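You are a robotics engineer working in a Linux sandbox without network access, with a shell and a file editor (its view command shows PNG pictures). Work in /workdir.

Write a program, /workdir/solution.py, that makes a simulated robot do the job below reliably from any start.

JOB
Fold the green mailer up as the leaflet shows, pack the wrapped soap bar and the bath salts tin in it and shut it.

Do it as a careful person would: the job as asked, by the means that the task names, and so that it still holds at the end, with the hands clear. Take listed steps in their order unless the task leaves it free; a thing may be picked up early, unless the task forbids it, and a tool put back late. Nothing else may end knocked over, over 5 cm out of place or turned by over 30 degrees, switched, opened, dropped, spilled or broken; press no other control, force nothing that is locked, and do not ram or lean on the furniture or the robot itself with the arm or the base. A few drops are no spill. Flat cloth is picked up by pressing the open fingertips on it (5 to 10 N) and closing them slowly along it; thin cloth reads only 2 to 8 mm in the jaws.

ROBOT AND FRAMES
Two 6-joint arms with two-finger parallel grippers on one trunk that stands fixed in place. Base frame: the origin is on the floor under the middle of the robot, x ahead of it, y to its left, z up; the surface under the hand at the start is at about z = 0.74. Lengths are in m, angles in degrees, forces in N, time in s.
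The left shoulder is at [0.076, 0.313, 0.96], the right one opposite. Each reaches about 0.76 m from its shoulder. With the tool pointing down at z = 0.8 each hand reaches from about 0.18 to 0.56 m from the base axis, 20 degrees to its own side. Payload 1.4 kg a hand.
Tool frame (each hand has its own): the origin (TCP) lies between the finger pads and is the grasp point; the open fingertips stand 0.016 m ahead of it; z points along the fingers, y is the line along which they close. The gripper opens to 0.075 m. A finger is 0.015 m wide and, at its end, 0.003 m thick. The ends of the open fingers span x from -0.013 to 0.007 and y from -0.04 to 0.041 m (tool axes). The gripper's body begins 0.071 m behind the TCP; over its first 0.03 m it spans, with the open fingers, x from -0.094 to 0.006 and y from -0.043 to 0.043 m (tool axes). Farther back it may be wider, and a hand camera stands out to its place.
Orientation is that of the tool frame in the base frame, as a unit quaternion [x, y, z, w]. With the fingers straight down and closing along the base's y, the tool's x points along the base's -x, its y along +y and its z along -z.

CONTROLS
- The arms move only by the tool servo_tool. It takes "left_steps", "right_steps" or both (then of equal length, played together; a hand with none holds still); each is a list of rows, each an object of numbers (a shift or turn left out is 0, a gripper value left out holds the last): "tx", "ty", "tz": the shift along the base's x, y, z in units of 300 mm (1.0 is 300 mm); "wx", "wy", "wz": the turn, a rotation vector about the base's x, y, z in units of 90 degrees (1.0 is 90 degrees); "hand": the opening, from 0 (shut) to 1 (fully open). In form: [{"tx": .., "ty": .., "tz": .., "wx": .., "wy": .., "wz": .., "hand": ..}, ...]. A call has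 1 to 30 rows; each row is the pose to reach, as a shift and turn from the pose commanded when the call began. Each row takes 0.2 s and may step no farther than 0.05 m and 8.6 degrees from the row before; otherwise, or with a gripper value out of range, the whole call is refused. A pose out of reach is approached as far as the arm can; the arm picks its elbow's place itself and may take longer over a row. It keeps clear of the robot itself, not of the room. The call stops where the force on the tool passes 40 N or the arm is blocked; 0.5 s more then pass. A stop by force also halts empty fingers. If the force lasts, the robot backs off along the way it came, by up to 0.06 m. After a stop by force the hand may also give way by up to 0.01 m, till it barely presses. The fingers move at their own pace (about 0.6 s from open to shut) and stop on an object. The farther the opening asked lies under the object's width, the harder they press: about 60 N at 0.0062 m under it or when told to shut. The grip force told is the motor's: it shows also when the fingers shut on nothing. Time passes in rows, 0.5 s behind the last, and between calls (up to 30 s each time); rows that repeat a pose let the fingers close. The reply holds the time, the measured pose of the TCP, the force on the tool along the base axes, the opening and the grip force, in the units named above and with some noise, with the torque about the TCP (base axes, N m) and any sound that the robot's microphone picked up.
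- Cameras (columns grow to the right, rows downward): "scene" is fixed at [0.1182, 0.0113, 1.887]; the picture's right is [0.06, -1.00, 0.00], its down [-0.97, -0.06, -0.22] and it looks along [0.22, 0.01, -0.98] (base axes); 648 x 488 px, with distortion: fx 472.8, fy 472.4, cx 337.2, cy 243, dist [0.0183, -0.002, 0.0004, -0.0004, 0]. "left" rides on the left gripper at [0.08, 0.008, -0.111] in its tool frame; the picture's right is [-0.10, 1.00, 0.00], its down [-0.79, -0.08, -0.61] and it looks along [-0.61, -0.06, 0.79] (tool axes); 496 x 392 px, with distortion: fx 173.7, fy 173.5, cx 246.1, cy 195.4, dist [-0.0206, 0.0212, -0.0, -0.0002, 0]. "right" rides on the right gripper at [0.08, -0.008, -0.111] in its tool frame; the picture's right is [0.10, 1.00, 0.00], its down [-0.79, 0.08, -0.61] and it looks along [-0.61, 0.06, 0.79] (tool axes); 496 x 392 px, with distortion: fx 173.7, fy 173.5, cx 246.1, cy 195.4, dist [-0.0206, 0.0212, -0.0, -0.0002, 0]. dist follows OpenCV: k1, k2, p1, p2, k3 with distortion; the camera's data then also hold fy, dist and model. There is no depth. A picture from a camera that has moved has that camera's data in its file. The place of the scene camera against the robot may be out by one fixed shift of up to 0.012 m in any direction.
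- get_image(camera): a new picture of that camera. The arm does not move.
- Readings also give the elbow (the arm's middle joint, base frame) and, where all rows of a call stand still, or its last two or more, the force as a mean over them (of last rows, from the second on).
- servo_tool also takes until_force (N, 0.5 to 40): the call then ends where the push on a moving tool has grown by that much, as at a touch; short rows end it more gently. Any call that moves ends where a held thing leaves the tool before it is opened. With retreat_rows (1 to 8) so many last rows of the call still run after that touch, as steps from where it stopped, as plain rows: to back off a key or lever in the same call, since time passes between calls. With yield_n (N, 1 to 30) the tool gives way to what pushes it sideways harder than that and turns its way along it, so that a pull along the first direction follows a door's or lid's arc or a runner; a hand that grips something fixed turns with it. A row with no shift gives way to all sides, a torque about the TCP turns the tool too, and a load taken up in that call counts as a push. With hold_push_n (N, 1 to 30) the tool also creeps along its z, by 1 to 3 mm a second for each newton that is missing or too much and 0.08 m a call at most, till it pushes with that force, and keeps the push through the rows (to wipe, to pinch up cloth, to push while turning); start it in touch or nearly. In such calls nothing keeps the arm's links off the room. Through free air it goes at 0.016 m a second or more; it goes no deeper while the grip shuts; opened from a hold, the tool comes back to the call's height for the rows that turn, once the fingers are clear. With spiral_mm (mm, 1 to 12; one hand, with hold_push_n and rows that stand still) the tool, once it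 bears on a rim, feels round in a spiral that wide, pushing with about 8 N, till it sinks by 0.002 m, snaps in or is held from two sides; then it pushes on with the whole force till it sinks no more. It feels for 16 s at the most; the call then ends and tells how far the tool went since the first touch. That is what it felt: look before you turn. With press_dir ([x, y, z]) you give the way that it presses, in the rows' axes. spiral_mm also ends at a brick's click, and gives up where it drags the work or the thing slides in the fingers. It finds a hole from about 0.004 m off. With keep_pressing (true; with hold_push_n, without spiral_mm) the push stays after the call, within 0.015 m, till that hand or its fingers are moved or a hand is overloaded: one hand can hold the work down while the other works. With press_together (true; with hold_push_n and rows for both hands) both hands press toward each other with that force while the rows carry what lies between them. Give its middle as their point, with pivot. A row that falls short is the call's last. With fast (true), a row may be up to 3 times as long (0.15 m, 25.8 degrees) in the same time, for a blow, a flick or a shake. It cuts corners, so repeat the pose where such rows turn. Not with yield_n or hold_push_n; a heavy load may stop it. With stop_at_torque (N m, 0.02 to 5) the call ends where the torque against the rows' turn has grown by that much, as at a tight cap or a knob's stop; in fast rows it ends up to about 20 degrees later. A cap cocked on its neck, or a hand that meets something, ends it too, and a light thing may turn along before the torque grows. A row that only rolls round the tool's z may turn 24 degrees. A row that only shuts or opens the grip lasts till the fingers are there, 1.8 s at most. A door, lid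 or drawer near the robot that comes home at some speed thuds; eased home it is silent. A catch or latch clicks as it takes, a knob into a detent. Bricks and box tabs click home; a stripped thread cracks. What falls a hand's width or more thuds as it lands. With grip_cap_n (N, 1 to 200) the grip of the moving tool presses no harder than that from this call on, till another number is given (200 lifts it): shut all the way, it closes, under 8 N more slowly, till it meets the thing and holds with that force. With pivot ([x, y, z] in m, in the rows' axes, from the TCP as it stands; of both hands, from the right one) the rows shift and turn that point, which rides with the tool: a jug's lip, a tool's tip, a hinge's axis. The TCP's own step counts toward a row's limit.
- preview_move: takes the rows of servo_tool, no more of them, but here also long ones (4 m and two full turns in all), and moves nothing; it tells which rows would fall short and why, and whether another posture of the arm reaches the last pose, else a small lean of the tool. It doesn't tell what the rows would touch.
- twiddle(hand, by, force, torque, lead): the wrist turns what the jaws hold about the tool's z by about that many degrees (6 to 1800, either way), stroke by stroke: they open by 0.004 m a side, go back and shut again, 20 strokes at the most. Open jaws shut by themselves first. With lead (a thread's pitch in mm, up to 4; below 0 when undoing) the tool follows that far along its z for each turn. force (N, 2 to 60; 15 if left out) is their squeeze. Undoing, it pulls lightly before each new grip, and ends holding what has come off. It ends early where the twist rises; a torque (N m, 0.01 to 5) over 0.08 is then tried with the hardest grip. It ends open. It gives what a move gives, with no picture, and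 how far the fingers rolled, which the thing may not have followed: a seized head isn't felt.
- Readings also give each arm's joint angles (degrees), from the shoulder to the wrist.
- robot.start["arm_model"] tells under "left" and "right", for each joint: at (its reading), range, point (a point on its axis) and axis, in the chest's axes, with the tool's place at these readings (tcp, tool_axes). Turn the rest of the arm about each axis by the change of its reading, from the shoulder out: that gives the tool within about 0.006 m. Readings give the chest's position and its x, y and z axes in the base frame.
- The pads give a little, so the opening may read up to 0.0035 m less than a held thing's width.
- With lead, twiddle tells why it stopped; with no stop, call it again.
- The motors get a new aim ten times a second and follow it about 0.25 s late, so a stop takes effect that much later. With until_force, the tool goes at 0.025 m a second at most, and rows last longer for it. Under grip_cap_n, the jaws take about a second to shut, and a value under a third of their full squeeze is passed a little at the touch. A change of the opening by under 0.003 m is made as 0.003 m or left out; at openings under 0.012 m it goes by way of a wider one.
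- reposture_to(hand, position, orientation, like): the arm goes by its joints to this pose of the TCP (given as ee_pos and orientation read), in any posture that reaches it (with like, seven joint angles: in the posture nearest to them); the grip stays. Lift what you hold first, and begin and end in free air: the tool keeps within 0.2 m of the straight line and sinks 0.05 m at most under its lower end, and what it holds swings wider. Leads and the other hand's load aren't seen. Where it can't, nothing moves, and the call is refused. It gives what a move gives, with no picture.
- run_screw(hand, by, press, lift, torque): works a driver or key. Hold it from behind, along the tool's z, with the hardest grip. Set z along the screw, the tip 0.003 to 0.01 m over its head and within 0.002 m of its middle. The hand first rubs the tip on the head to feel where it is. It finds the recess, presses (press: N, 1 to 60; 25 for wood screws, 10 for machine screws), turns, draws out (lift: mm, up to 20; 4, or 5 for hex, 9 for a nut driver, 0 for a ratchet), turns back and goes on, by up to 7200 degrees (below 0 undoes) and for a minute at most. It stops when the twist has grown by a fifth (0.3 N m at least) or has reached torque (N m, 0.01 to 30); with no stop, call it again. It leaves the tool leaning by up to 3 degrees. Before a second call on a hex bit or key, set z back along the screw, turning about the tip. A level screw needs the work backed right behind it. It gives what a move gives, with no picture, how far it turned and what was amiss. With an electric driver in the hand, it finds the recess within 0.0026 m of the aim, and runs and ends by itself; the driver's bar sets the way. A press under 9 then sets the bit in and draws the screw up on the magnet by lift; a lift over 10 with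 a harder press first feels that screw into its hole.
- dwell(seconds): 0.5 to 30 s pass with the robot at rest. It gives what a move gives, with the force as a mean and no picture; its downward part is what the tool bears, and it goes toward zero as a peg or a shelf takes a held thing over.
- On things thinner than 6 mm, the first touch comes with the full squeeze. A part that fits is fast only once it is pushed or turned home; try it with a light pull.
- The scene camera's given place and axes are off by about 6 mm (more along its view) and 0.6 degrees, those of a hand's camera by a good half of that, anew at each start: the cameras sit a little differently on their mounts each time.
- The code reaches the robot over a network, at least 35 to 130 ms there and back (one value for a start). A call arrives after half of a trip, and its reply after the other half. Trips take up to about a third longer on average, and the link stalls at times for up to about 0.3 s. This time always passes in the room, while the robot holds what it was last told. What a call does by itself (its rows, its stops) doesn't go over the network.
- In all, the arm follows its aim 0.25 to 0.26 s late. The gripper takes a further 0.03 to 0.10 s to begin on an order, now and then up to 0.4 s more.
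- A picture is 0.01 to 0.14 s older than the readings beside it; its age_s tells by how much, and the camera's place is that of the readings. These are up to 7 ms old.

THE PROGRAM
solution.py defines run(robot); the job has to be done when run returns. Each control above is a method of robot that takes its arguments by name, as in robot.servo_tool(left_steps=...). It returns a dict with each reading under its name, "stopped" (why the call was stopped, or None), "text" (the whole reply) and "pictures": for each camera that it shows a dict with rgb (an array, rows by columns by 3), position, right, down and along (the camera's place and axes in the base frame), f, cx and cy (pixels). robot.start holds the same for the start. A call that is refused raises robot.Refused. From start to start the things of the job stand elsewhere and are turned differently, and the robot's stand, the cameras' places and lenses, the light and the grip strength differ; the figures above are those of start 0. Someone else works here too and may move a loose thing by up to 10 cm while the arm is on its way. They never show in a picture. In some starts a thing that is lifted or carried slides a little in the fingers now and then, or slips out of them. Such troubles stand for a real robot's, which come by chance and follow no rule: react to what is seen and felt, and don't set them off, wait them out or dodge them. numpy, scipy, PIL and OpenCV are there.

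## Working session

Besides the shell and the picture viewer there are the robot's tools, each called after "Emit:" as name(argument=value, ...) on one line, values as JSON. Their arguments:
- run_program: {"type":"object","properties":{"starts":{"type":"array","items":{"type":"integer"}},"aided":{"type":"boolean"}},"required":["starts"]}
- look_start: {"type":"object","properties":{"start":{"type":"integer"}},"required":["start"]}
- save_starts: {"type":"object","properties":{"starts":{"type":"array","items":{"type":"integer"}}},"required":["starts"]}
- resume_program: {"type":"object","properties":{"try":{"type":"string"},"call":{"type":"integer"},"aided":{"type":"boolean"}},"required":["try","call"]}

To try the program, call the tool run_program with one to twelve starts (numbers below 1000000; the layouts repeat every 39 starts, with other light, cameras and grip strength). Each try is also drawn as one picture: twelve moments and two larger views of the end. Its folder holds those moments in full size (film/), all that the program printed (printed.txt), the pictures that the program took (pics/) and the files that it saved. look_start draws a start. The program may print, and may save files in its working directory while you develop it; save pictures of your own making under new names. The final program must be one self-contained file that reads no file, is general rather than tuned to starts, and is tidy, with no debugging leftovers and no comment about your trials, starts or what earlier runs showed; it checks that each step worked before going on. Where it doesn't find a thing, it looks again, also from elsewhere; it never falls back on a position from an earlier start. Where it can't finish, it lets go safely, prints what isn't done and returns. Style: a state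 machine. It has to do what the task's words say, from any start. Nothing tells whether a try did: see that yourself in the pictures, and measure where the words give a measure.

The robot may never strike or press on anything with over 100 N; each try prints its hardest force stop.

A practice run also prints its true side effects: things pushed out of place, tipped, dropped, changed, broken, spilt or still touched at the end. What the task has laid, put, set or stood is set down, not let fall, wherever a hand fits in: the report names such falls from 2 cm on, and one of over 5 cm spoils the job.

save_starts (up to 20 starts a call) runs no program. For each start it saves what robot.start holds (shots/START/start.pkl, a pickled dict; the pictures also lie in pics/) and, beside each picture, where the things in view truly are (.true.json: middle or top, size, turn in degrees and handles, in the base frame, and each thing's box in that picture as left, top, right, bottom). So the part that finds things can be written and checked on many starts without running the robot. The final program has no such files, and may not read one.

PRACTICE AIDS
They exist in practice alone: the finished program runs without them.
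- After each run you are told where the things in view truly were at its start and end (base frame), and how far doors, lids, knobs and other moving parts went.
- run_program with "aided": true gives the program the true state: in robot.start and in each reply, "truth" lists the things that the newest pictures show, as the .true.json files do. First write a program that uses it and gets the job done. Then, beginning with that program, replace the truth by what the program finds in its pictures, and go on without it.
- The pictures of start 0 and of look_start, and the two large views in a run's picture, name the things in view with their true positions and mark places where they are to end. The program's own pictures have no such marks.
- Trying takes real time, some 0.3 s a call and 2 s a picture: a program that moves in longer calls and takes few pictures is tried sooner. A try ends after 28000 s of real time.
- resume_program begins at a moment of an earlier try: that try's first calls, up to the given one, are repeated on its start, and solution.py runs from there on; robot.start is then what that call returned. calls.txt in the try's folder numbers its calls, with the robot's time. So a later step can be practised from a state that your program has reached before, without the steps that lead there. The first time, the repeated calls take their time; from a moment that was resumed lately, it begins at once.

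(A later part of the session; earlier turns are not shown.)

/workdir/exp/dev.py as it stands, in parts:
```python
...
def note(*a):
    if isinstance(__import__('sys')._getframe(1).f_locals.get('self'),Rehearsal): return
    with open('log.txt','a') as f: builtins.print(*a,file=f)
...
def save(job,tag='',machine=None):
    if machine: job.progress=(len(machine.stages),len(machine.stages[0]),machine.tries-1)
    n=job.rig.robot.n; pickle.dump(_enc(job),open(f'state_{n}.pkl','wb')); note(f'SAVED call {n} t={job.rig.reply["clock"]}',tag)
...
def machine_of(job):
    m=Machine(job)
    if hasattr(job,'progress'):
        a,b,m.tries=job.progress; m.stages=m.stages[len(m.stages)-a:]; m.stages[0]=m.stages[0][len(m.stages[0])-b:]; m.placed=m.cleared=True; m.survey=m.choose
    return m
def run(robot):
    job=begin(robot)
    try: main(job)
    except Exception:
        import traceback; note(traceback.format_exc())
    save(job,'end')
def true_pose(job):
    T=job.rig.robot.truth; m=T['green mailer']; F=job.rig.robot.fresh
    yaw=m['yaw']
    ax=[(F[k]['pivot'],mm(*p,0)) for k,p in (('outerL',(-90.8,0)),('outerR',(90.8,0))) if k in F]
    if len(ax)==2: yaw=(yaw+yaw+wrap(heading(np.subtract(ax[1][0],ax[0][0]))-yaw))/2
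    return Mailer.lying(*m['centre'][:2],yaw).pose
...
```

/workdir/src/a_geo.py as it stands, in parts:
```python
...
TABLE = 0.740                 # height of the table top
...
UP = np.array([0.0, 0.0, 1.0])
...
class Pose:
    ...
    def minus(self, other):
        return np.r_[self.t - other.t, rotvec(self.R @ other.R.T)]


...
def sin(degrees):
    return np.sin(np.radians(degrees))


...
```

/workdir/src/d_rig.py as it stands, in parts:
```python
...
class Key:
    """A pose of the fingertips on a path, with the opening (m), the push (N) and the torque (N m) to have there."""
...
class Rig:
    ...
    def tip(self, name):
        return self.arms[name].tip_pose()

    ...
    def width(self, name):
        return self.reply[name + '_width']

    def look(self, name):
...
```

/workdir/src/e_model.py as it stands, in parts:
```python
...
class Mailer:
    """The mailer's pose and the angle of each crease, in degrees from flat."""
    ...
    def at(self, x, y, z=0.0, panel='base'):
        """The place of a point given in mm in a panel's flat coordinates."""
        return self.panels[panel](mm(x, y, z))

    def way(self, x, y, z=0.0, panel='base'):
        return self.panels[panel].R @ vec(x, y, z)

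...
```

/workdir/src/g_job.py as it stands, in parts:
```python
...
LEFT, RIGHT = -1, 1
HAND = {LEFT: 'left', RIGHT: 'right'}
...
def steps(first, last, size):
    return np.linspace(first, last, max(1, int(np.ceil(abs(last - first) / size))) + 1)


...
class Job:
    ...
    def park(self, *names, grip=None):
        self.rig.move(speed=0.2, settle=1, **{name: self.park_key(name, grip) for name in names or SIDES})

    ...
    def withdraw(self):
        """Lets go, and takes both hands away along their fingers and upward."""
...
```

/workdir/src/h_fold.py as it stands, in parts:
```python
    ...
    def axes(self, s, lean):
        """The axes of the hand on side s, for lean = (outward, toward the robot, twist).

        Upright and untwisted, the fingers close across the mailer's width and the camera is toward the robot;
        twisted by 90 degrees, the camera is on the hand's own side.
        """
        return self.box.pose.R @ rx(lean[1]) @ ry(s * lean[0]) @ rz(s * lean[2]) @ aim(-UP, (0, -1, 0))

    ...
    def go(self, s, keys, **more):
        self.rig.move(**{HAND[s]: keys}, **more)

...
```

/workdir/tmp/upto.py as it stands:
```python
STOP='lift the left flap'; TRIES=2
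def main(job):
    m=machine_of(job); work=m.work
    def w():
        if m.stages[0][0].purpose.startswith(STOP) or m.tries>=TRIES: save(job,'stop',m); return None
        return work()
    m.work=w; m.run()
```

```bash
cd /workdir && cat src/k_move.py src/l_plan.py; cat exp/dev.py exp/ops.py exp/all.py mku mk.py
```

```text
    # ------------------------------------------------------------ sliding the mailer

    def stop_toward(self, goal):
        """Where to slide the mailer next, on a way to the goal that keeps it off what stands at the back."""
        now, rim = self.box.pose, self.box.pose.inverse()(self.box.rim()[0][::3])

        def cost(a, b):
            step = b.minus(a)
            nearness = [max(0, 0.02 - self.table.clearance(a.nudged(step * k)(rim))) for k in np.linspace(0.1, 1, 10)]
            return 0.01 + gap(a, b) * (1 + 200 * sum(nearness))

        stops = [Pose(a.t + vec(dx, dy, 0), b.R) for a in (now, goal) for b in (now, goal)
                 for dx in (0, -0.03, -0.06) for dy in (0, 0.05) if a.t[0] + dx > max(0.29, self.table.near + 0.05)]
        stop = min((s for s in stops if gap(now, s) > 0.025), key=lambda s: cost(now, s) + cost(s, goal), default=goal)
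        step = (stop if cost(now, stop) + cost(stop, goal) < cost(now, goal) else goal).minus(now)
        return now.nudged(step / max(1, np.linalg.norm(step[:3]) / 0.12, abs(step[5]) / np.radians(30)))

    def drag(self, goal, force=7.0):
        """Slides the blank to this pose with a fingertip of each hand pressed on it; tells whether there was a hold."""
        box, step = self.box, goal.minus(self.box.pose)
        low = max(map(abs, box.angles.values())) < 40
        spots = [spot for spot in DRAG_SPOTS
                 if sum(abs(box.angles[name]) for name in lineage(NAMES[panel_at(mm(*spot))])[:-1]) < 7]
        poses = [box.pose.nudged(step * k) for k in np.linspace(0, 1, 4)]
        options = {s: [] for s in HAND}
        for s, spot in itertools.product(HAND, spots if low else DRAG_SPOTS[:4]):
            track = np.array([pose(mm(*spot, 2)) for pose in poses])
            for R in [hand_axes(s * 40, out) for out in (4, 20, -12)] if low else \
                    [self.axes(s, lean) for lean in ((20, 0, 20), (24, 0, 60), (24, 25, 45))]:
                slack = self.slack(s, *[Key(point, R, push=-force * UP) for point in track])
                options[s].append((min(12, slack), track, R))
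        pairs = [(min(a[0], b[0]) + 15 * min((a[1] - b[1])[:, 1].min(), 0.34), a, b)
                 for a in options[LEFT] for b in options[RIGHT]
                 if (a[1] - b[1])[:, 1].min() > 0.22 and min(a[0], b[0]) > 3]
        if not pairs:
            return False
        holds = dict(zip(SIDES, max(pairs, key=lambda pair: pair[0])[1:]))
        self.rig.move(squeeze=40, **{name: [Key(track[0] + 0.07 * UP, R, 0.0), Key(track[0] + 0.014 * UP, R, speed=0.1),
                                            Key(track[0], R, speed=0.025), Key(track[0], R, push=-force * UP, wait=1)]
                                     for name, (_, track, R) in holds.items()})
        for name in SIDES: rep(self, name, 'down')
        self.rig.move(speed=0.07, **{name: [Key(point + self.rig.tip(name).t - track[0] + 0.001 * UP, R,
                                                push=force * (0.3 * unit(track[-1] - track[0]) - UP)) for point in track]
                                     for name, (_, track, R) in holds.items()})
        for name in SIDES:
            rep(self, name, 'dragged')
            self.rig.trim(name, np.eye(3)[:2], 0.004, 0.03)
        for name in SIDES: rep(self, name, 'trimmed')
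        self.rig.move(**{name: [*self.let_up(s), self.raised(self.rig.here(name), 0.09)] for s, name in HAND.items()})
        self.see(goal)
        return True

    def tow(self, goal):
        """Slides the half-made mailer to this pose by its front wall."""
        box, s = self.box, LEFT if self.box.pose.t[1] > -0.02 else RIGHT
        R, step = self.axes(s, (15, 94 - box.angles['front'], 90)), goal.minus(box.pose)
        hold = Key(box.at(s * 36, -98, 0, 'front'), R, 0.036, speed=0.06)
        held = [box.pose.nudged(step * k) @ box.pose.inverse() @ hold.pose for k in np.linspace(0, 1, 4)]
        self.go(s, [self.backed(hold, 0.07), hold])
        self.go(s, Key(hold.pose.t, R, 0.0, wait=5), squeeze=40)
        self.go(s, [*[Key(pose.t + 0.003 * UP, pose.R) for pose in held], Key(held[-1].t, held[-1].R)], speed=0.06)
        self.rig.trim(HAND[s], np.eye(3)[:2], 0.003)
        free = Key(held[-1].t, held[-1].R, 0.036, wait=3)
        self.box = Mailer(goal, box.angles)
        self.go(s, [free, self.backed(free, 0.07), self.ready(s)])
        self.see(goal)

    def bring(self, goal, slack):
        """Slides the mailer, stroke by stroke, till it is near the goal and has about as much slack as there."""
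        self.unpin()
        enough = min(slack(goal), AMPLE) - 3
        for _ in range(12):
            left = gap(self.box.pose, goal)
            if left < 0.007 or left < 0.02 and slack(self.box.pose) > enough:
                break
            stop = self.stop_toward(goal)
            if self.box.angles['front'] > 65:
                self.tow(stop)
            elif not any(self.drag(self.box.pose.nudged(stop.minus(self.box.pose) * k)) for k in (1, 0.5, 0.25)):
                raise Trouble('there is no hold to slide the blank by')
        if gap(self.box.pose, goal) > 0.03:
            raise Trouble('the mailer does not slide to its place')
        self.rig.move(**{name: self.ready(s) for s, name in HAND.items()})
        self.see()

    # ------------------------------------------------------------ the soap and the tin

    def best_heading(self, s, point, headings, tilt):
        """Of these headings of the hand at a point on the table: the best one's slack, and that heading."""
        def slack(yaw):
            return self.slack(s, *[Key(point + z * UP, hand_axes(yaw, tilt)) for z in (0.005, 0.07)])
        return max(((min(slack(yaw), 14), yaw) for yaw in headings), key=lambda pair: pair[0])

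    def grasp_for(self, thing, tilt):
        """The slack and the heading of the best grasp of a thing with the fingers tilted so."""
        s, point = thing.side, thing.pose.t
        outward = heading(point - self.rig.arms[HAND[s]].points[0])
        if thing.round:
            return self.best_heading(s, point, [outward + s * a for a in (0, 25, -25, 50, 75, 100)], tilt)
        along = wrap(2 * (heading(thing.pose.R[:, 0]) - outward)) / 2
        return self.best_heading(s, point, [outward + along, outward + along - np.copysign(180, along)], tilt)

    def search(self, thing):
        """Finds a thing anew, looking from one place after another."""
        name, side = HAND[thing.side], -thing.side
        views = [self.rig.look(camera) for camera in ('scene', *SIDES)]
        for x, y, z, yaw in LOOKOUTS:
            if thing.find(views):
                return
            self.rig.move(**{name: Key((x, side * y, z), hand_axes(side * yaw, 10), OPENING)})
            views = [self.rig.look(name), self.rig.look('scene')]
        if not thing.find(views):
            raise Trouble(f'the {thing.name} is nowhere to be seen')

    def hover(self, thing, R):
        """Looks at a thing from close by; tells whether it still lies about where it lay."""
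        s = thing.side
        over = thing.pose.t + np.interp(-R[2, 2], (0.75, 0.9), (0.16, 0.085)) * UP - 0.02 * R[:, 2]
        back = unit((self.rig.arms[HAND[s]].points[0] - over) * (1, 1, 0))
        keys = [Key(over + back * d, R, OPENING) for d in np.arange(0, 0.17, 0.02)]
        self.go(s, next((key for key in keys if self.slack(s, key) > 3), keys[-1]), speed=0.2, settle=2)
        score, pose = thing.fit([self.rig.look(HAND[s])], thing.pose.t, 0.024, 0.06)
        note('hover', thing.name, round(score, 2), pose.minus(thing.pose))
        same = score > 0.3 and abs(pose.R[:, 0] @ thing.pose.R[:, 0]) > cos(20)
        if score > 0.3:
            thing.pose = pose
        else:
            self.search(thing)
        return same

    def pick(self, thing, yaw, tilt):
        """Takes hold of a thing, and gives the heading that the hand then has."""
        s, before = thing.side, thing.pose
        if not self.hover(thing, hand_axes(yaw, tilt)):
            raise Moved(f'the {thing.name} had been moved')
        yaw += wrap(2 * np.degrees(thing.pose.minus(before)[5])) / 2
        hold = Key(thing.pose.t + 0.0055 * UP, hand_axes(yaw, tilt), OPENING, speed=0.05)
        self.go(s, [self.raised(hold, 0.05), self.raised(hold, 0.028), hold])
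        self.go(s, Key(hold.pose.t, hold.pose.R, 0.0, wait=7), squeeze=20)
        self.check_grip(thing)
        return yaw

    def check_grip(self, thing):
        if abs(self.rig.width(HAND[thing.side]) - thing.width + 0.001) > 0.004:
            raise Moved(f'the {thing.name} is not in the fingers')

    def set_down(self, thing, point, R):
        """Lowers the held thing till it stands, and lets go of it."""
        s, foot, opening = thing.side, point + 0.0055 * UP, thing.width + 0.008
        self.go(s, [Key(foot + 0.01 * UP, R, speed=0.08), Key(foot, R, push=-2 * UP, speed=0.03, wait=1)])
        self.check_grip(thing)
        self.go(s, [Key(foot, R, opening, wait=3), Key(foot + 0.09 * UP, R, opening, speed=0.08)])
        thing.pose = Pose(vec(*point[:2], TABLE), rz(0 if thing.round else heading(R[:, 1]) - 90))

    def draw_near(self, thing, toward):
        """Slides a thing that is too far to grasp with the shut fingertips on its top."""
        s = thing.side
        outward = heading(thing.pose.t - self.rig.arms[HAND[s]].points[0])
        for tilt in (44, 52, 60):
            R = hand_axes(outward, tilt) @ rz(-s * 90)
            if self.slack(s, *[Key(thing.pose.t + z * UP, R) for z in (0.02, 0.07)]) > 10:
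                break
        if not self.hover(thing, hand_axes(outward, 42)):
            raise Moved(f'the {thing.name} had been moved')
        top, shift = thing.pose.t + (thing.HEIGHT + 0.003) * UP, 0.13 * unit(toward - thing.pose.t)
        self.go(s, [Key(top + 0.05 * UP, R, 0.0), Key(top + 0.01 * UP, R), Key(top, R, push=-5 * UP, speed=0.03, wait=1),
                    Key(top + shift, R, push=10 * shift - 5 * UP, speed=0.06), Key(top + shift + 0.07 * UP, R)], squeeze=40)
        self.search(thing)

    def put_aside(self, thing):
        """Takes a thing to its own side of the table, where it is out of the way and easy to take."""
        s, spot = thing.side, self.spot_for(thing)
        for tilt in (20, 35, 5, -10):
            (here, yaw), (there, end) = self.grasp_for(thing, tilt), self.best_heading(s, spot, ASIDE_HEADINGS[s], tilt)
            if min(here, there) > 7:
                break
        else:
            return self.draw_near(thing, (spot + vec(0.45, -s * 0.2, TABLE)) / 2)
        yaw = self.pick(thing, yaw, tilt)
        start = thing.pose.t
        self.go(s, [Key(start + (spot - start) * k + 0.022 * UP, hand_axes(yaw + (end - yaw) * k, tilt), speed=speed)
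                    for k, speed in ((0, 0.05), (0.33, 0.12), (0.67, 0.12), (1, 0.12))])
        self.set_down(thing, spot, hand_axes(end, tilt))
        self.hover(thing, hand_axes(end, tilt))

    def spot_for(self, thing):
        s = thing.side
        spots = [vec(max(x, self.table.near + 0.06), -s * 0.47, TABLE) for x in ASIDE_DEPTHS[s]]
        return max(spots, key=lambda spot: self.best_heading(s, spot, ASIDE_HEADINGS[s], 20)[0])

    def packing_keys(self, thing):
        """The way of the hand that holds a thing, from beside the mailer to the thing's place in it."""
        x, y, turned = PACKED_AT[thing.name]
        point, R = self.box.at(x, y, CARD * 500), hand_axes(self.box.yaw + turned, 20)
        return [Key(self.box.at(thing.side * 170, 0, 100), R), Key(point + 0.09 * UP, R), Key(point + 0.0055 * UP, R)]

    def pack(self, thing):
        s = thing.side
        self.unpin()
        slack, yaw = self.grasp_for(thing, 20)
        if slack < 4:
            self.put_aside(thing)
            raise Moved(f'the {thing.name} lay awkwardly')
        yaw = self.pick(thing, yaw, 20)
        beside, over, down = self.packing_keys(thing)
        end, lifted = yaw + wrap(heading(over.pose.R[:, 1]) - 90 - yaw), thing.pose.t + 0.03 * UP
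        self.go(s, [Key(lifted, hand_axes(yaw, 20), speed=0.06),
                    Key((lifted + beside.pose.t) / 2, hand_axes((yaw + end) / 2, 20)), beside, over], speed=0.12)
        self.check_grip(thing)
        self.rig.trim(HAND[s], np.eye(3)[:2], 0.002)
        self.set_down(thing, down.pose.t - 0.0055 * UP, down.pose.R)
        score, thing.pose = thing.fit([self.rig.look(HAND[s])], thing.pose.t, 0.024)
        note('packed', thing.name, round(score, 2), self.box.pose.inverse()(thing.pose.t))
        self.go(s, [beside, self.ready(s)])
        self.see()
        if score < 0.25:
            self.search(thing)

    def holds(self, thing):
        """Whether the thing lies in the mailer."""
        x, y, _ = np.abs(self.box.pose.inverse()(thing.outline())).max(0)
        return x < 0.09 and y < 0.06


    # ------------------------------------------------------------ room to work

    def slack(self, s, *keys):
        """The least room that these keys leave to a hand.

        It is counted in degrees to the joints' ends, and in steps of 3 mm to the table's edge and to what stands
        at the back.
        """
        arm, rooms = self.rig.arms[HAND[s]], []
        for key in keys:
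            edge = key.pose.t[0] - self.table.near if key.push[2] < -2 else 1.0
            rooms += [min(self.table.clearance(key.pose(HAND_BALLS[:, :3]), HAND_BALLS[:, 3]), edge) / 0.003,
                      arm.angles_for(key.pose, arm.rest)[1]]
        return min(rooms)

    def rehearse(self, steps):
        """Gives the slack that these steps would have, as a function of the mailer's pose and of the least that matters."""
        actor, back = Rehearsal(self), self.box.pose.inverse()
        points = [self.box.rim()[0][::3]]
        for step in steps:
            step.act(actor)
            points.append(actor.box.rim()[0][::3])
        points = back(np.vstack(points))
        keys = [(s, back @ key.pose, key.push) for s in HAND for key in actor.rig.noted[HAND[s]]]

        def slack(pose, enough=-90.0):
            least = 90.0
            for i, (s, local, push) in enumerate(keys):
                least = min(least, self.slack(s, Key(pose(local.t), pose.R @ local.R, push=push)))
                if least < enough:
                    keys.insert(0, keys.pop(i))           # the likeliest to rule out the next pose too
                    return least
            return min(least, self.table.clearance(pose(points)) / 0.003)
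        return slack

    def place_for(self, steps):
        """A pose of the mailer that leaves room for these steps and is near the usual one; and the slack there."""
        slack, best, merit = self.rehearse(steps), (None, -90.0), -10.0
        for pose in PLACES:
            enough = max(merit + 40 * gap(pose, HOME), 2.0)
            if enough >= AMPLE:
                break
            if pose.t[0] > self.table.near + 0.05 and (room := slack(pose, enough)) > enough:
                best, merit = (pose, room), min(room, AMPLE) - 40 * gap(pose, HOME)
        return best


class StandIn:
    """Takes the rig's place in a rehearsal: notes the keys and moves nothing."""

    def __init__(self, rig):
        self.keys, self.clicks, self.noted = dict(rig.keys), 0, {name: [] for name in SIDES}

    def move(self, speed=None, settle=None, squeeze=None, **paths):
        for name, path in paths.items():
            path = path if isinstance(path, list) else [path]
            for key in path:
                if not any(gap(key.pose, other.pose) < 0.008 and key.push[2] > other.push[2] - 2
                           for other in self.noted[name][-3:]):
                    self.noted[name].append(key)
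            self.keys[name] = path[-1]

    def tip(self, name):
        return self.keys[name].pose

    def trim(self, *_, **__):
        pass

    def wait(self, _):
        pass


class Rehearsal(Job):
    """Goes through steps in thought, each with the result that is expected of it."""

    def __init__(self, job):
        self.rig, self.box, self.things, self.pinned = StandIn(job.rig), job.box, job.things, None
        self.loose, self.attempt = set(), 0

    def see(self, pose=None, **angles):
        self.box = self.box.folded(**{name: expected for name, (expected, _) in angles.items()})

    def peek(self, *_):
        pass

    def gripping(self, *_):
        return True

    def seat_tabs(self, s):
        super().seat_tabs(s)
        return True

    def pack(self, thing):
        self.unpin()
        self.go(thing.side, self.packing_keys(thing))


import pickle, builtins, base64, time, zlib
np.set_printoptions(precision=4, suppress=True, linewidth=220)
def note(*a):
    if isinstance(__import__('sys')._getframe(1).f_locals.get('self'),Rehearsal): return
    with open('log.txt','a') as f: builtins.print(*a,file=f)
TNAME={'front wall':'front','back wall':'back','lid':'lid','tuck flap':'tuck'}
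for _s,_n in (('right','R'),('left','L')):
    for _a,_b in (('outer wall','outer'),('wall top','top'),('inner wall','inner'),('front ear','earF'),('back ear','earB'),('lid wing','wing')): TNAME[f'{_s} {_a}']=_b+_n
class Spy:
    """dev: counts calls, keeps the truth"""
    def __init__(s,robot,start=None,n=0): s.r=robot; s.start=start or robot.start; s.n=n; s.truth={}; s.fresh={}; s.Refused=robot.Refused
    def __getattr__(s,k):
        if k.startswith('__') or k=='r': raise AttributeError(k)
        def f(**kw):
            out=getattr(s.r,k)(**kw); s.n+=1
            if k=='servo_tool':
                s.fresh={}
                for l in out['text'].split('\n'):
                    if not l.startswith(('clock','left_','right_','chest','left joints','right joints','stops so far')): note('   TEXT',s.n,l)
            for t in out.get('truth',[]) if k=='get_image' else []:
                n=t['name'].replace('green mailer ',''); n=TNAME.get(n,n); s.truth[n]=t; s.fresh[n]=t; s.__dict__.setdefault('all',{})[n]=t
            return out
        return f
    def __getstate__(s): return {k:v for k,v in s.__dict__.items() if k not in('r','Refused')}
    def __setstate__(s,d): s.__dict__.update(d)
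def tstr(T):
    m=T.get('green mailer'); s=f"M {m['centre']} yaw {m['yaw']} tilt {m['tilt']} " if m else ''
    return s+' '.join(f"{k}={T[k]['now']:.0f}" for k in NAMES if k in T and abs(T[k]['now'])>=0.5)
def tell(job,tag='',cams=('scene',)):
    vs=[job.rig.look(c) for c in cams]; note(f'[{job.rig.robot.n}]',tag,tstr(job.rig.robot.fresh)); return vs
def rep(job,name,tag=''):
    if isinstance(job,Rehearsal): return
    rig=job.rig; e=rig.tip(name).minus(rig.keys[name].pose)
    loc=job.box.pose.inverse()(rig.tip(name).t)*1000 if job.box is not None else ''
    note(f'   [{rig.robot.n}]',tag,name,'tip',np.round(rig.tip(name).t,4),'box',np.round(loc,1),'err',np.round(e[:3]*1000,1),np.round(np.degrees(e[3:]),1),'F',rig.reply[name+'_ft_force'],'w',rig.width(name))
def true_box(job):
    T=job.rig.robot.truth; m=T['green mailer']
    return Mailer.lying(*m['centre'][:2],m['yaw'],{k:T[k]['now'] for k in NAMES[1:] if k in T})
def _enc(o):
    if type(o).__name__ in ('Pose','Arm','Rig','Key','Mailer','Job','Spy','Table','Thing'):
        return {'__cls__':type(o).__name__,'d':{k:_enc(v) for k,v in (o.__getstate__() if isinstance(o,Spy) else o.__dict__).items() if k not in('start','views')}}
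    if isinstance(o,dict): return {k:_enc(v) for k,v in o.items() if k not in('pictures',)}
    if isinstance(o,(list,tuple)): return type(o)(_enc(v) for v in o)
    return o
def _dec(o):
    if isinstance(o,dict) and '__cls__' in o:
        c=globals()[o['__cls__']]; x=c.__new__(c); x.__dict__.update({k:_dec(v) for k,v in o['d'].items()})
        if c.__name__=='Key' and not hasattr(x,'load'): x.load=np.r_[x.push,0,0,0]
        return x
    if isinstance(o,dict): return {k:_dec(v) for k,v in o.items()}
    if isinstance(o,(list,tuple)): return type(o)(_dec(v) for v in o)
    return o
def save(job,tag='',machine=None):
    if machine: job.progress=(len(machine.stages),len(machine.stages[0]),machine.tries-1)
    n=job.rig.robot.n; pickle.dump(_enc(job),open(f'state_{n}.pkl','wb')); note(f'SAVED call {n} t={job.rig.reply["clock"]}',tag)
def begin(robot):
    if STATE is None: return Job(Spy(robot))
    job=_dec(pickle.loads(zlib.decompress(base64.b64decode(STATE)))); job.__dict__.setdefault('loose',set()); job.rig.__dict__.setdefault('astray',set()); job.rig.robot.r=robot; job.rig.robot.Refused=robot.Refused; return job
_look=Rig.look
def vdump(v,job):
    d=dict(name=v.name,png=cv2.imencode('.png',v.rgb[...,::-1])[1].tobytes(),t=v.pose.t,R=v.pose.R,f=v.f,c=v.c,k=v.k,gains=job.rig.gains.get(v.name,1.0))
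    return d
def machine_of(job):
    m=Machine(job)
    if hasattr(job,'progress'):
        a,b,m.tries=job.progress; m.stages=m.stages[len(m.stages)-a:]; m.stages[0]=m.stages[0][len(m.stages[0])-b:]; m.placed=m.cleared=True; m.survey=m.choose
    return m
def run(robot):
    job=begin(robot)
    try: main(job)
    except Exception:
        import traceback; note(traceback.format_exc())
    save(job,'end')
def true_pose(job):
    T=job.rig.robot.truth; m=T['green mailer']; F=job.rig.robot.fresh
    yaw=m['yaw']
    ax=[(F[k]['pivot'],mm(*p,0)) for k,p in (('outerL',(-90.8,0)),('outerR',(90.8,0))) if k in F]
    if len(ax)==2: yaw=(yaw+yaw+wrap(heading(np.subtract(ax[1][0],ax[0][0]))-yaw))/2
    return Mailer.lying(*m['centre'][:2],yaw).pose
def sync(job,tag='',cams=('scene',)):
    """dev: the box from the truth"""
    vs=tell(job,tag,cams); T=job.rig.robot.truth
    if not hasattr(job,'shift'): job.shift=job.box.pose@true_pose(job).inverse()
    job.box=Mailer(job.shift@true_pose(job),{k:T[k]['now'] for k in NAMES[1:] if k in T}); return vs
PEEK=True
def _peek(job,s,tag):
    if PEEK: tell(job,'  . '+tag,(HAND[s],))
    rep(job,HAND[s],'' if PEEK else tag)
Job.peek=_peek
def _surveyed(job,views):
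    T=job.rig.robot.truth
    note('table near',job.table.near,'far',np.round(job.table.far[40:-40:12],2))
    if 'green mailer' in T:
        job.shift=job.box.pose@true_pose(job).inverse(); note('shift',job.shift.minus(Pose()))
        for th,n in zip(job.things.values(),('wrapped soap bar','bath salts tin')):
            if n in T: note('  ',th.name,th.pose.t,'err',np.round((th.pose.t-job.shift(np.array(T[n]['centre'])))[:2]*1000,1))
    save(job,'surveyed')
Job.surveyed=_surveyed
_see0,_track0=Job.see,track
def _see(job,pose=None,**angles):
    global JOB
    JOB=job; job.__dict__.setdefault('loose',set()); job.rig.robot.all={}
    return _see0(job,pose,**angles)
Job.see=_see
def track(sights,before,pose,angles,touched):
    job=JOB; rig=job.rig; dump=[dict(vdump(s.view,job),doubt=(s.doubt[0],np.degrees(s.doubt[3]))) for s in sights]
    t0=time.process_time(); m,share=_track0(sights,before,pose,angles,touched); dt=time.process_time()-t0
    T=rig.robot.all; true=None; txt=''
    if 'green mailer' in T:
        tp=job.shift@true_pose(job); true=(tp.t,tp.R,{k:T[k]['now'] for k in NAMES[1:] if k in T},T['green mailer']['tilt'])
        txt=f"err {np.round(m.pose.minus(tp)[[0,1,5]]*(1000,1000,57.3),1)} tilt {true[3]}"
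    A=true[2] if true else {}
    ang=' '.join(f"{k}{'*'*(k in angles)}={m.angles[k]:.0f}"+(f"({m.angles[k]-A[k]:+.0f})" if k in A else '') for k in NAMES[1:] if k in touched or abs(A.get(k,m.angles[k])-m.angles[k])>3)
    note(f'[{rig.robot.n}] SEE {share:.2f} {dt:.1f}s at',np.round(m.pose.t[:2],3),round(m.yaw,1),'off',np.round(m.pose.minus(pose)[[0,1,5]]*(1000,1000,57.3),1),txt,ang)
    pickle.dump(dict(views=dump,before=(before.pose.t,before.pose.R,before.angles),true=true,got=(m.pose.t,m.pose.R,m.angles,share),
        pose=(pose.t,pose.R),angles=angles,touched=set(touched),pinned=job.pinned,
        things={n:(t.pose.t,t.pose.R) for n,t in job.things.items()},tips={h:(rig.tip(h).t,rig.tip(h).R,rig.width(h),rig.keys[h].push) for h in SIDES}),open(f'see_{rig.robot.n:04d}.pkl','wb'))
    return m,share
def fine(job,*names): note('     ',' '.join(f"{k}={job.rig.robot.truth[k]['now']}" for k in names))
def main(job):
    machine_of(job).run()
#!/bin/bash
# mku "stop purpose" tries [state]: the machine up to a step
(echo "STOP='$1'; TRIES=$2"; cat /workdir/exp/upto.py) > /workdir/tmp/upto.py; /workdir/mk.py /workdir/tmp/upto.py $3
#!/usr/bin/env python3
"""mk.py exp.py [state.pkl] : builds a development solution.py"""
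import sys,glob,base64,zlib,os
src=''.join(open(f).read() for f in sorted(glob.glob('/workdir/src/[a-y]_*.py')))
st='None' if len(sys.argv)<3 else repr(base64.b64encode(zlib.compress(open(sys.argv[2],'rb').read())).decode())
ops=open('/workdir/exp/ops.py').read() if os.path.exists('/workdir/exp/ops.py') else ''
open('/workdir/solution.py','w').write(src+open('/workdir/exp/dev.py').read()+f'\nSTATE={st}\n'+ops+open(sys.argv[1]).read())
compile(open('/workdir/solution.py').read(),'solution.py','exec')
```

```bash
cd /workdir && ls -d runs/119* && grep '^>' runs/119*/log.txt | cut -c1-260; cat exp/upto.py; sed -n 1,60p src/e_model.py
```

```text
runs/119_start0
> front -1 roll 0 press 14/2 sq 6 a move was stopped: stopped in row 20 (left hand): the force on the tool passed its limit  moved [0. 0. 0.]
> front -1 roll 15 press 14/2 sq 6  | in 1.4 0.2 ang 0.1 w70.0 | in 2.0 0.5 ang -0.4 w61.5 | in 3.6 0.7 ang 10.6 w43.5 th [0.7] moved [-2.  0. -0.]
> front -1 roll 15 press 18/3 sq 10  | in 1.1 -0.0 ang -0.5 w71.2 | in 2.0 0.1 ang -0.5 w61.7 | in 2.0 0.2 ang 11.8 w61.0 th [13.4] moved [-1.  0.  0.]
> front -1 roll 0 press 18/3 sq 10  | in 1.2 -1.4 ang -0.2 w71.0 | in 3.3 -1.2 ang -0.6 w60.2 | in 3.2 -1.3 ang 11.9 w59.5 th [13.2] moved [ 0.  0. -0.]
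> front -1 roll 15 press 10/2 sq 4  | in 1.1 0.8 ang 0.0 w71.5 | in 8.0 1.1 ang 0.3 w46.0 | in 13.9 1.2 ang 11.7 w31.0 th [0.0] moved [-5.  0.  0.]
> innerR 1 roll 0 press 14/2 sq 6  | in 1.9 -1.6 ang 0.8 w68.0 | in 4.9 -1.7 ang 0.8 w58.7 | in 5.6 -1.2 ang 12.1 w44.0 th [0.6, -0.5] moved [ 1. -3. -0.]
> innerR 1 roll 15 press 14/2 sq 6  | in 1.5 0.1 ang 0.9 w69.5 | in 2.4 0.3 ang 0.4 w59.0 | in 6.6 1.1 ang 10.9 w28.8 th [0.4, -0.2] moved [-0. -4.  1.]
> innerR 1 roll 15 press 18/3 sq 10  | in 4.0 -1.9 ang 1.2 w68.5 | in 10.3 0.1 ang 1.1 w45.7 | in 11.7 1.1 ang 12.3 w29.5 th [0.6, -0.5] moved [-1. -1. -1.]
> innerR 1 roll 0 press 18/3 sq 10  | in 1.2 -2.2 ang 0.8 w69.3 | in 2.0 -1.9 ang 0.1 w61.7 | in 0.3 -1.2 ang 12.1 w61.5 th [12.9, 0.3] moved [ 0.  0. -0.]
> innerR 1 roll 15 press 10/2 sq 4  | in 2.2 0.2 ang 0.7 w69.3 | in 5.8 0.7 ang 0.5 w50.0 | in 8.3 1.4 ang 11.1 w30.7 th [0.4, -0.4] moved [ 1. -4.  1.]
> innerR 1 roll 15 press 18/3 sq 10  | in 3.2 -3.4 ang 1.2 w69.5 | in 3.4 -0.3 ang 0.4 w58.0 | in 0.3 0.4 ang 33.9 w30.2 th [0.8, -0.7] moved [-0. -2.  0.]
> front -1 roll 15 press 18/3 sq 10  | in 1.1 -0.3 ang -0.1 w70.0 | in 1.4 -0.0 ang -0.7 w62.0 | in 1.5 0.4 ang 33.5 w57.5 th [35.1] moved [ 0.  0. -0.]
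def main(job):
    m=machine_of(job); work=m.work
    def w():
        if m.stages[0][0].purpose.startswith(STOP) or m.tries>=TRIES: save(job,'stop',m); return None
        return work()
    m.work=w; m.run()
# ---------------------------------------------------------------- the mailer's shape

def _panels():
    """The flat blank in mm, x to the right and y toward the lid.

    For each panel: the panel it hangs on, a point of its crease, the crease's axis, its outline.
    """
    ear = [(88.4, 58.5), (137, 58.5), (139.5, 61), (139.5, 101), (115, 114.5), (88.4, 116.5)]
    notch = [(-10.5, -117.6), (-7.4, -110.2), (0, -107.1), (7.4, -110.2), (10.5, -117.6)]
    corner = [(77.7, 227.3), (77.7, 263), (76, 271.5), (71.2, 279), (64, 283.8), (55.5, 285.5)]
    panels = {
        'base': (None, None, None, [(-90.8, -56), (90.8, -56), (90.8, 56), (-90.8, 56)]),
        'front': ('base', (0, -56), (-1, 0), [(-88.4, -56), (-88.4, -117.6), *notch, (88.4, -117.6), (88.4, -56)]),
        'back': ('base', (0, 56), (1, 0), [(-88.4, 56), (88.4, 56), (88.4, 118), (-88.4, 118)]),
        'lid': ('back', (0, 118), (1, 0), [(-82.6, 118), (82.6, 118), (82.6, 227.3), (-82.6, 227.3)]),
        'tuck': ('lid', (0, 227.3), (1, 0), corner + [(-x, y) for x, y in corner[::-1]])}
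    for side, s in (('R', 1), ('L', -1)):
        for name, parent, x, outline in (
                ('outer', 'base', 90.8, [(90.8, -56), (152.8, -56), (152.8, 56), (90.8, 56)]),
                ('top', 'outer' + side, 152.8, [(152.8, -53.6), (157.6, -53.6), (157.6, 53.6), (152.8, 53.6)]),
                ('inner', 'top' + side, 157.6, [(157.6, -53.6), (217, -50.5), (217, 50.5), (157.6, 53.6)]),
                ('earF', 'front', 88.4, [(x, -y) for x, y in ear[::-1]]),
                ('earB', 'back', 88.4, ear),
                ('wing', 'lid', 82.6, [(82.6, 122), (95, 124), (110, 134), (124, 150), (135.5, 167), (135.5, 204),
                                       (82.6, 223.5)])):
            panels[name + side] = (parent, (s * x, 0), (0, -s), [(s * a, b) for a, b in outline[::s]])
    return panels


PANELS = _panels()
NAMES = list(PANELS)
OUTLINE = {name: np.array([mm(x, y, 0) for x, y in panel[3]]) for name, panel in PANELS.items()}


def _along(outline, step):
    """Points along an outline, and its direction at each."""
    points, ways = [], []
    for a, b in zip(outline, np.roll(outline, -1, 0)):
        count = max(1, int(np.linalg.norm(b - a) / step))
        points += [a + (b - a) * (k + 0.5) / count for k in range(count)]
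        ways += [unit(b - a)] * count
    return np.array(points), np.array(ways)


_RIMS = [_along(OUTLINE[name], 0.005) for name in NAMES]
RIM, RIM_WAY = (np.vstack(part) for part in zip(*_RIMS))
RIM_PANEL = np.concatenate([np.full(len(points), i) for i, (points, _) in enumerate(_RIMS)])
FINE_OUTLINE = {name: np.array([a + (b - a) * k / 4 for a, b in zip(Q, np.roll(Q, -1, 0)) for k in range(4)])
                for name, Q in OUTLINE.items()}


def _flat_map():
    numbers = np.full((640, 640), -1, np.int16)
    for i, name in enumerate(NAMES):
        cv2.fillPoly(numbers, [np.round((OUTLINE[name][:, :2] * 1000 + 320) * 16).astype(np.int32)], i, shift=4)
    return numbers


def panel_at(points, numbers=_flat_map()):
    """The number of the panel at each of these points of the flat blank, or -1."""
```

```bash
cd /workdir && sed -n 1,8p runs/119_start0/log.txt | cut -c1-400; grep -n -A1 '^8[0-3]\b' runs/119_start0/calls.txt | cut -c1-300 | head; tail -n +78 runs/119_start0/calls.txt | head -8 | cut -c1-250; ls runs/119_start0 | head -30
```

```text
   TEXT 81 stopped in row 20 (left hand): the force on the tool passed its limit at 40 N (the readings are from after the stop); the commanded pose is now the measured one
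> front -1 roll 0 press 14/2 sq 6 a move was stopped: stopped in row 20 (left hand): the force on the tool passed its limit  moved [0. 0. 0.]
> front -1 roll 15 press 14/2 sq 6  | in 1.4 0.2 ang 0.1 w70.0 | in 2.0 0.5 ang -0.4 w61.5 | in 3.6 0.7 ang 10.6 w43.5 th [0.7] moved [-2.  0. -0.]
> front -1 roll 15 press 18/3 sq 10  | in 1.1 -0.0 ang -0.5 w71.2 | in 2.0 0.1 ang -0.5 w61.7 | in 2.0 0.2 ang 11.8 w61.0 th [13.4] moved [-1.  0.  0.]
> front -1 roll 0 press 18/3 sq 10  | in 1.2 -1.4 ang -0.2 w71.0 | in 3.3 -1.2 ang -0.6 w60.2 | in 3.2 -1.3 ang 11.9 w59.5 th [13.2] moved [ 0.  0. -0.]
> front -1 roll 15 press 10/2 sq 4  | in 1.1 0.8 ang 0.0 w71.5 | in 8.0 1.1 ang 0.3 w46.0 | in 13.9 1.2 ang 11.7 w31.0 th [0.0] moved [-5.  0.  0.]
> innerR 1 roll 0 press 14/2 sq 6  | in 1.9 -1.6 ang 0.8 w68.0 | in 4.9 -1.7 ang 0.8 w58.7 | in 5.6 -1.2 ang 12.1 w44.0 th [0.6, -0.5] moved [ 1. -3. -0.]
> innerR 1 roll 15 press 14/2 sq 6  | in 1.5 0.1 ang 0.9 w69.5 | in 2.4 0.3 ang 0.4 w59.0 | in 6.6 1.1 ang 10.9 w28.8 th [0.4, -0.2] moved [-0. -4.  1.]
80:80 114.3 s get_image
81:81 118.8 s servo_tool
82:82 121.8 s servo_tool
83:83 121.8 s get_image
84-84 124.6 s servo_tool
78 114.2 s get_image
79 114.2 s get_image
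80 114.3 s get_image
81 118.8 s servo_tool
82 121.8 s servo_tool
83 121.8 s get_image
84 124.6 s servo_tool
85 126.8 s servo_tool
calls.txt
film
film.png
log.txt
pics
printed.txt
solution.py
state_153.pkl
```

```bash
cd /workdir && cat > exp/e90.py <<'EOF'
PEEK=False
def rock(self,s,panel,at,lever,roll,end,press,share,squeeze,names,speed=0.03,tilt0=0,gap0=8,step=4):
    box=self.box; name=HAND[s]
    if panel=='front': out,R0,crease=box.way(0,-1),self.axes(s,(roll,0,90)),box.at(s*at[0],at[1],0)
    else: out,R0,crease=box.way(s,0),self.axes(s,(0,roll,0)),box.at(s*at[0],at[1],0)
    anchor=crease*(1,1,0)+(TABLE+0.0012)*UP-0.001*out
    axis=np.cross(out,UP)
    def key(angle,gap=0.0,grip=None,press=0.0,outer=0.0,up=0.0,speed=speed,wait=0):
        T=Rotation.from_rotvec(np.radians(angle+tilt0)*axis).as_matrix(); w=(lever+1+gap)/1000
        half=T@out*w/2
        return Key(anchor+half+T@UP*0.0065*abs(sin(roll))+up/1000*UP,T@R0,w if grip is None else grip,-(press+outer)*UP,wait,speed,torque=np.cross(half,(press-outer)*UP))
    def rec():
        p=self.rig.tip(name); w=self.rig.width(name); y=p.R[:,1]*np.sign(p.R[:,1]@out)
        i=(p.t-y*w/2-anchor)*1000
        return f' | {i@out:.1f} {i[2]:.1f} a{np.degrees(np.arcsin(y[2])):.1f} w{w*1000:.1f} F{np.linalg.norm(self.rig.reply[name+"_ft_force"]):.0f}'
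    def th():
        self.rig.look(name); T=self.rig.robot.fresh
        if names[0] not in T: self.rig.look('scene'); T=self.rig.robot.fresh
        return f' th {[T[n]["now"] for n in names if n in T]}'
    txt=''
    try:
        self.go(s,[key(0,gap0,up=45,speed=None),key(0,gap0,up=10,speed=0.1)],squeeze=40)
        self.go(s,[key(0,gap0,up=1),key(0,gap0,press=press/3,outer=share),key(0,gap0,press=press,outer=share,wait=1)],squeeze=40); txt+=rec()
        self.go(s,key(0,0,0.03,press,share,wait=4),squeeze=squeeze); txt+=rec()
        self.go(s,[key(a,0,0.03,press) for a in steps(0,end-tilt0,step)]); txt+=rec()+th()
    except Trouble as t: txt+=str(t)[:60]
    try:
        self.go(s,[key(end,9,press=press/2,wait=2),key(end,9),key(end/2,9,up=45,speed=0.1)],squeeze=40)
    except Trouble as t: txt+=str(t)[:60]; self.withdraw()
    self.rig.look('scene'); old=self.box.pose; self.box=Mailer(self.shift@true_pose(self),self.box.angles)
    note('>',panel,s,f'r{roll} t{tilt0} {press}/{share}/{squeeze}',txt,'mv',np.round(self.box.pose.minus(old)[[0,1,5]]*(1000,1000,57.3)))
def main(job):
    self=job
    m=machine_of(job); work=m.work
    m.work=lambda: None
    m.run(); save(job,'placed',m)
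    SETS=((-2,18,5,10),(-2,22,5,14),(-6,18,5,10),(-6,16,4,13),(-2,14,4,14))
    for tilt0,press,share,sq in SETS:
        rock(self,LEFT,'front',(40,-56),61.6,0,12,press,share,sq,('front',),tilt0=tilt0)
    for tilt0,press,share,sq in SETS:
        rock(self,LEFT,'innerL',(157.6,-33),59.4,0,12,press,share,sq,('innerL','topL'),tilt0=tilt0)
    for tilt0,press,share,sq in SETS:
        rock(self,LEFT,'wingL',(82.6,186),52.9,14,10,press,share,sq,('wingL',),tilt0=tilt0)
    self.park('left')
    for tilt0,press,share,sq in SETS:
        rock(self,RIGHT,'innerR',(157.6,-33),59.4,0,12,press,share,sq,('innerR','topR'),tilt0=tilt0)
    self.park('right')
EOF
./mk.py exp/e90.py && echo ok
```

```text
ok
```

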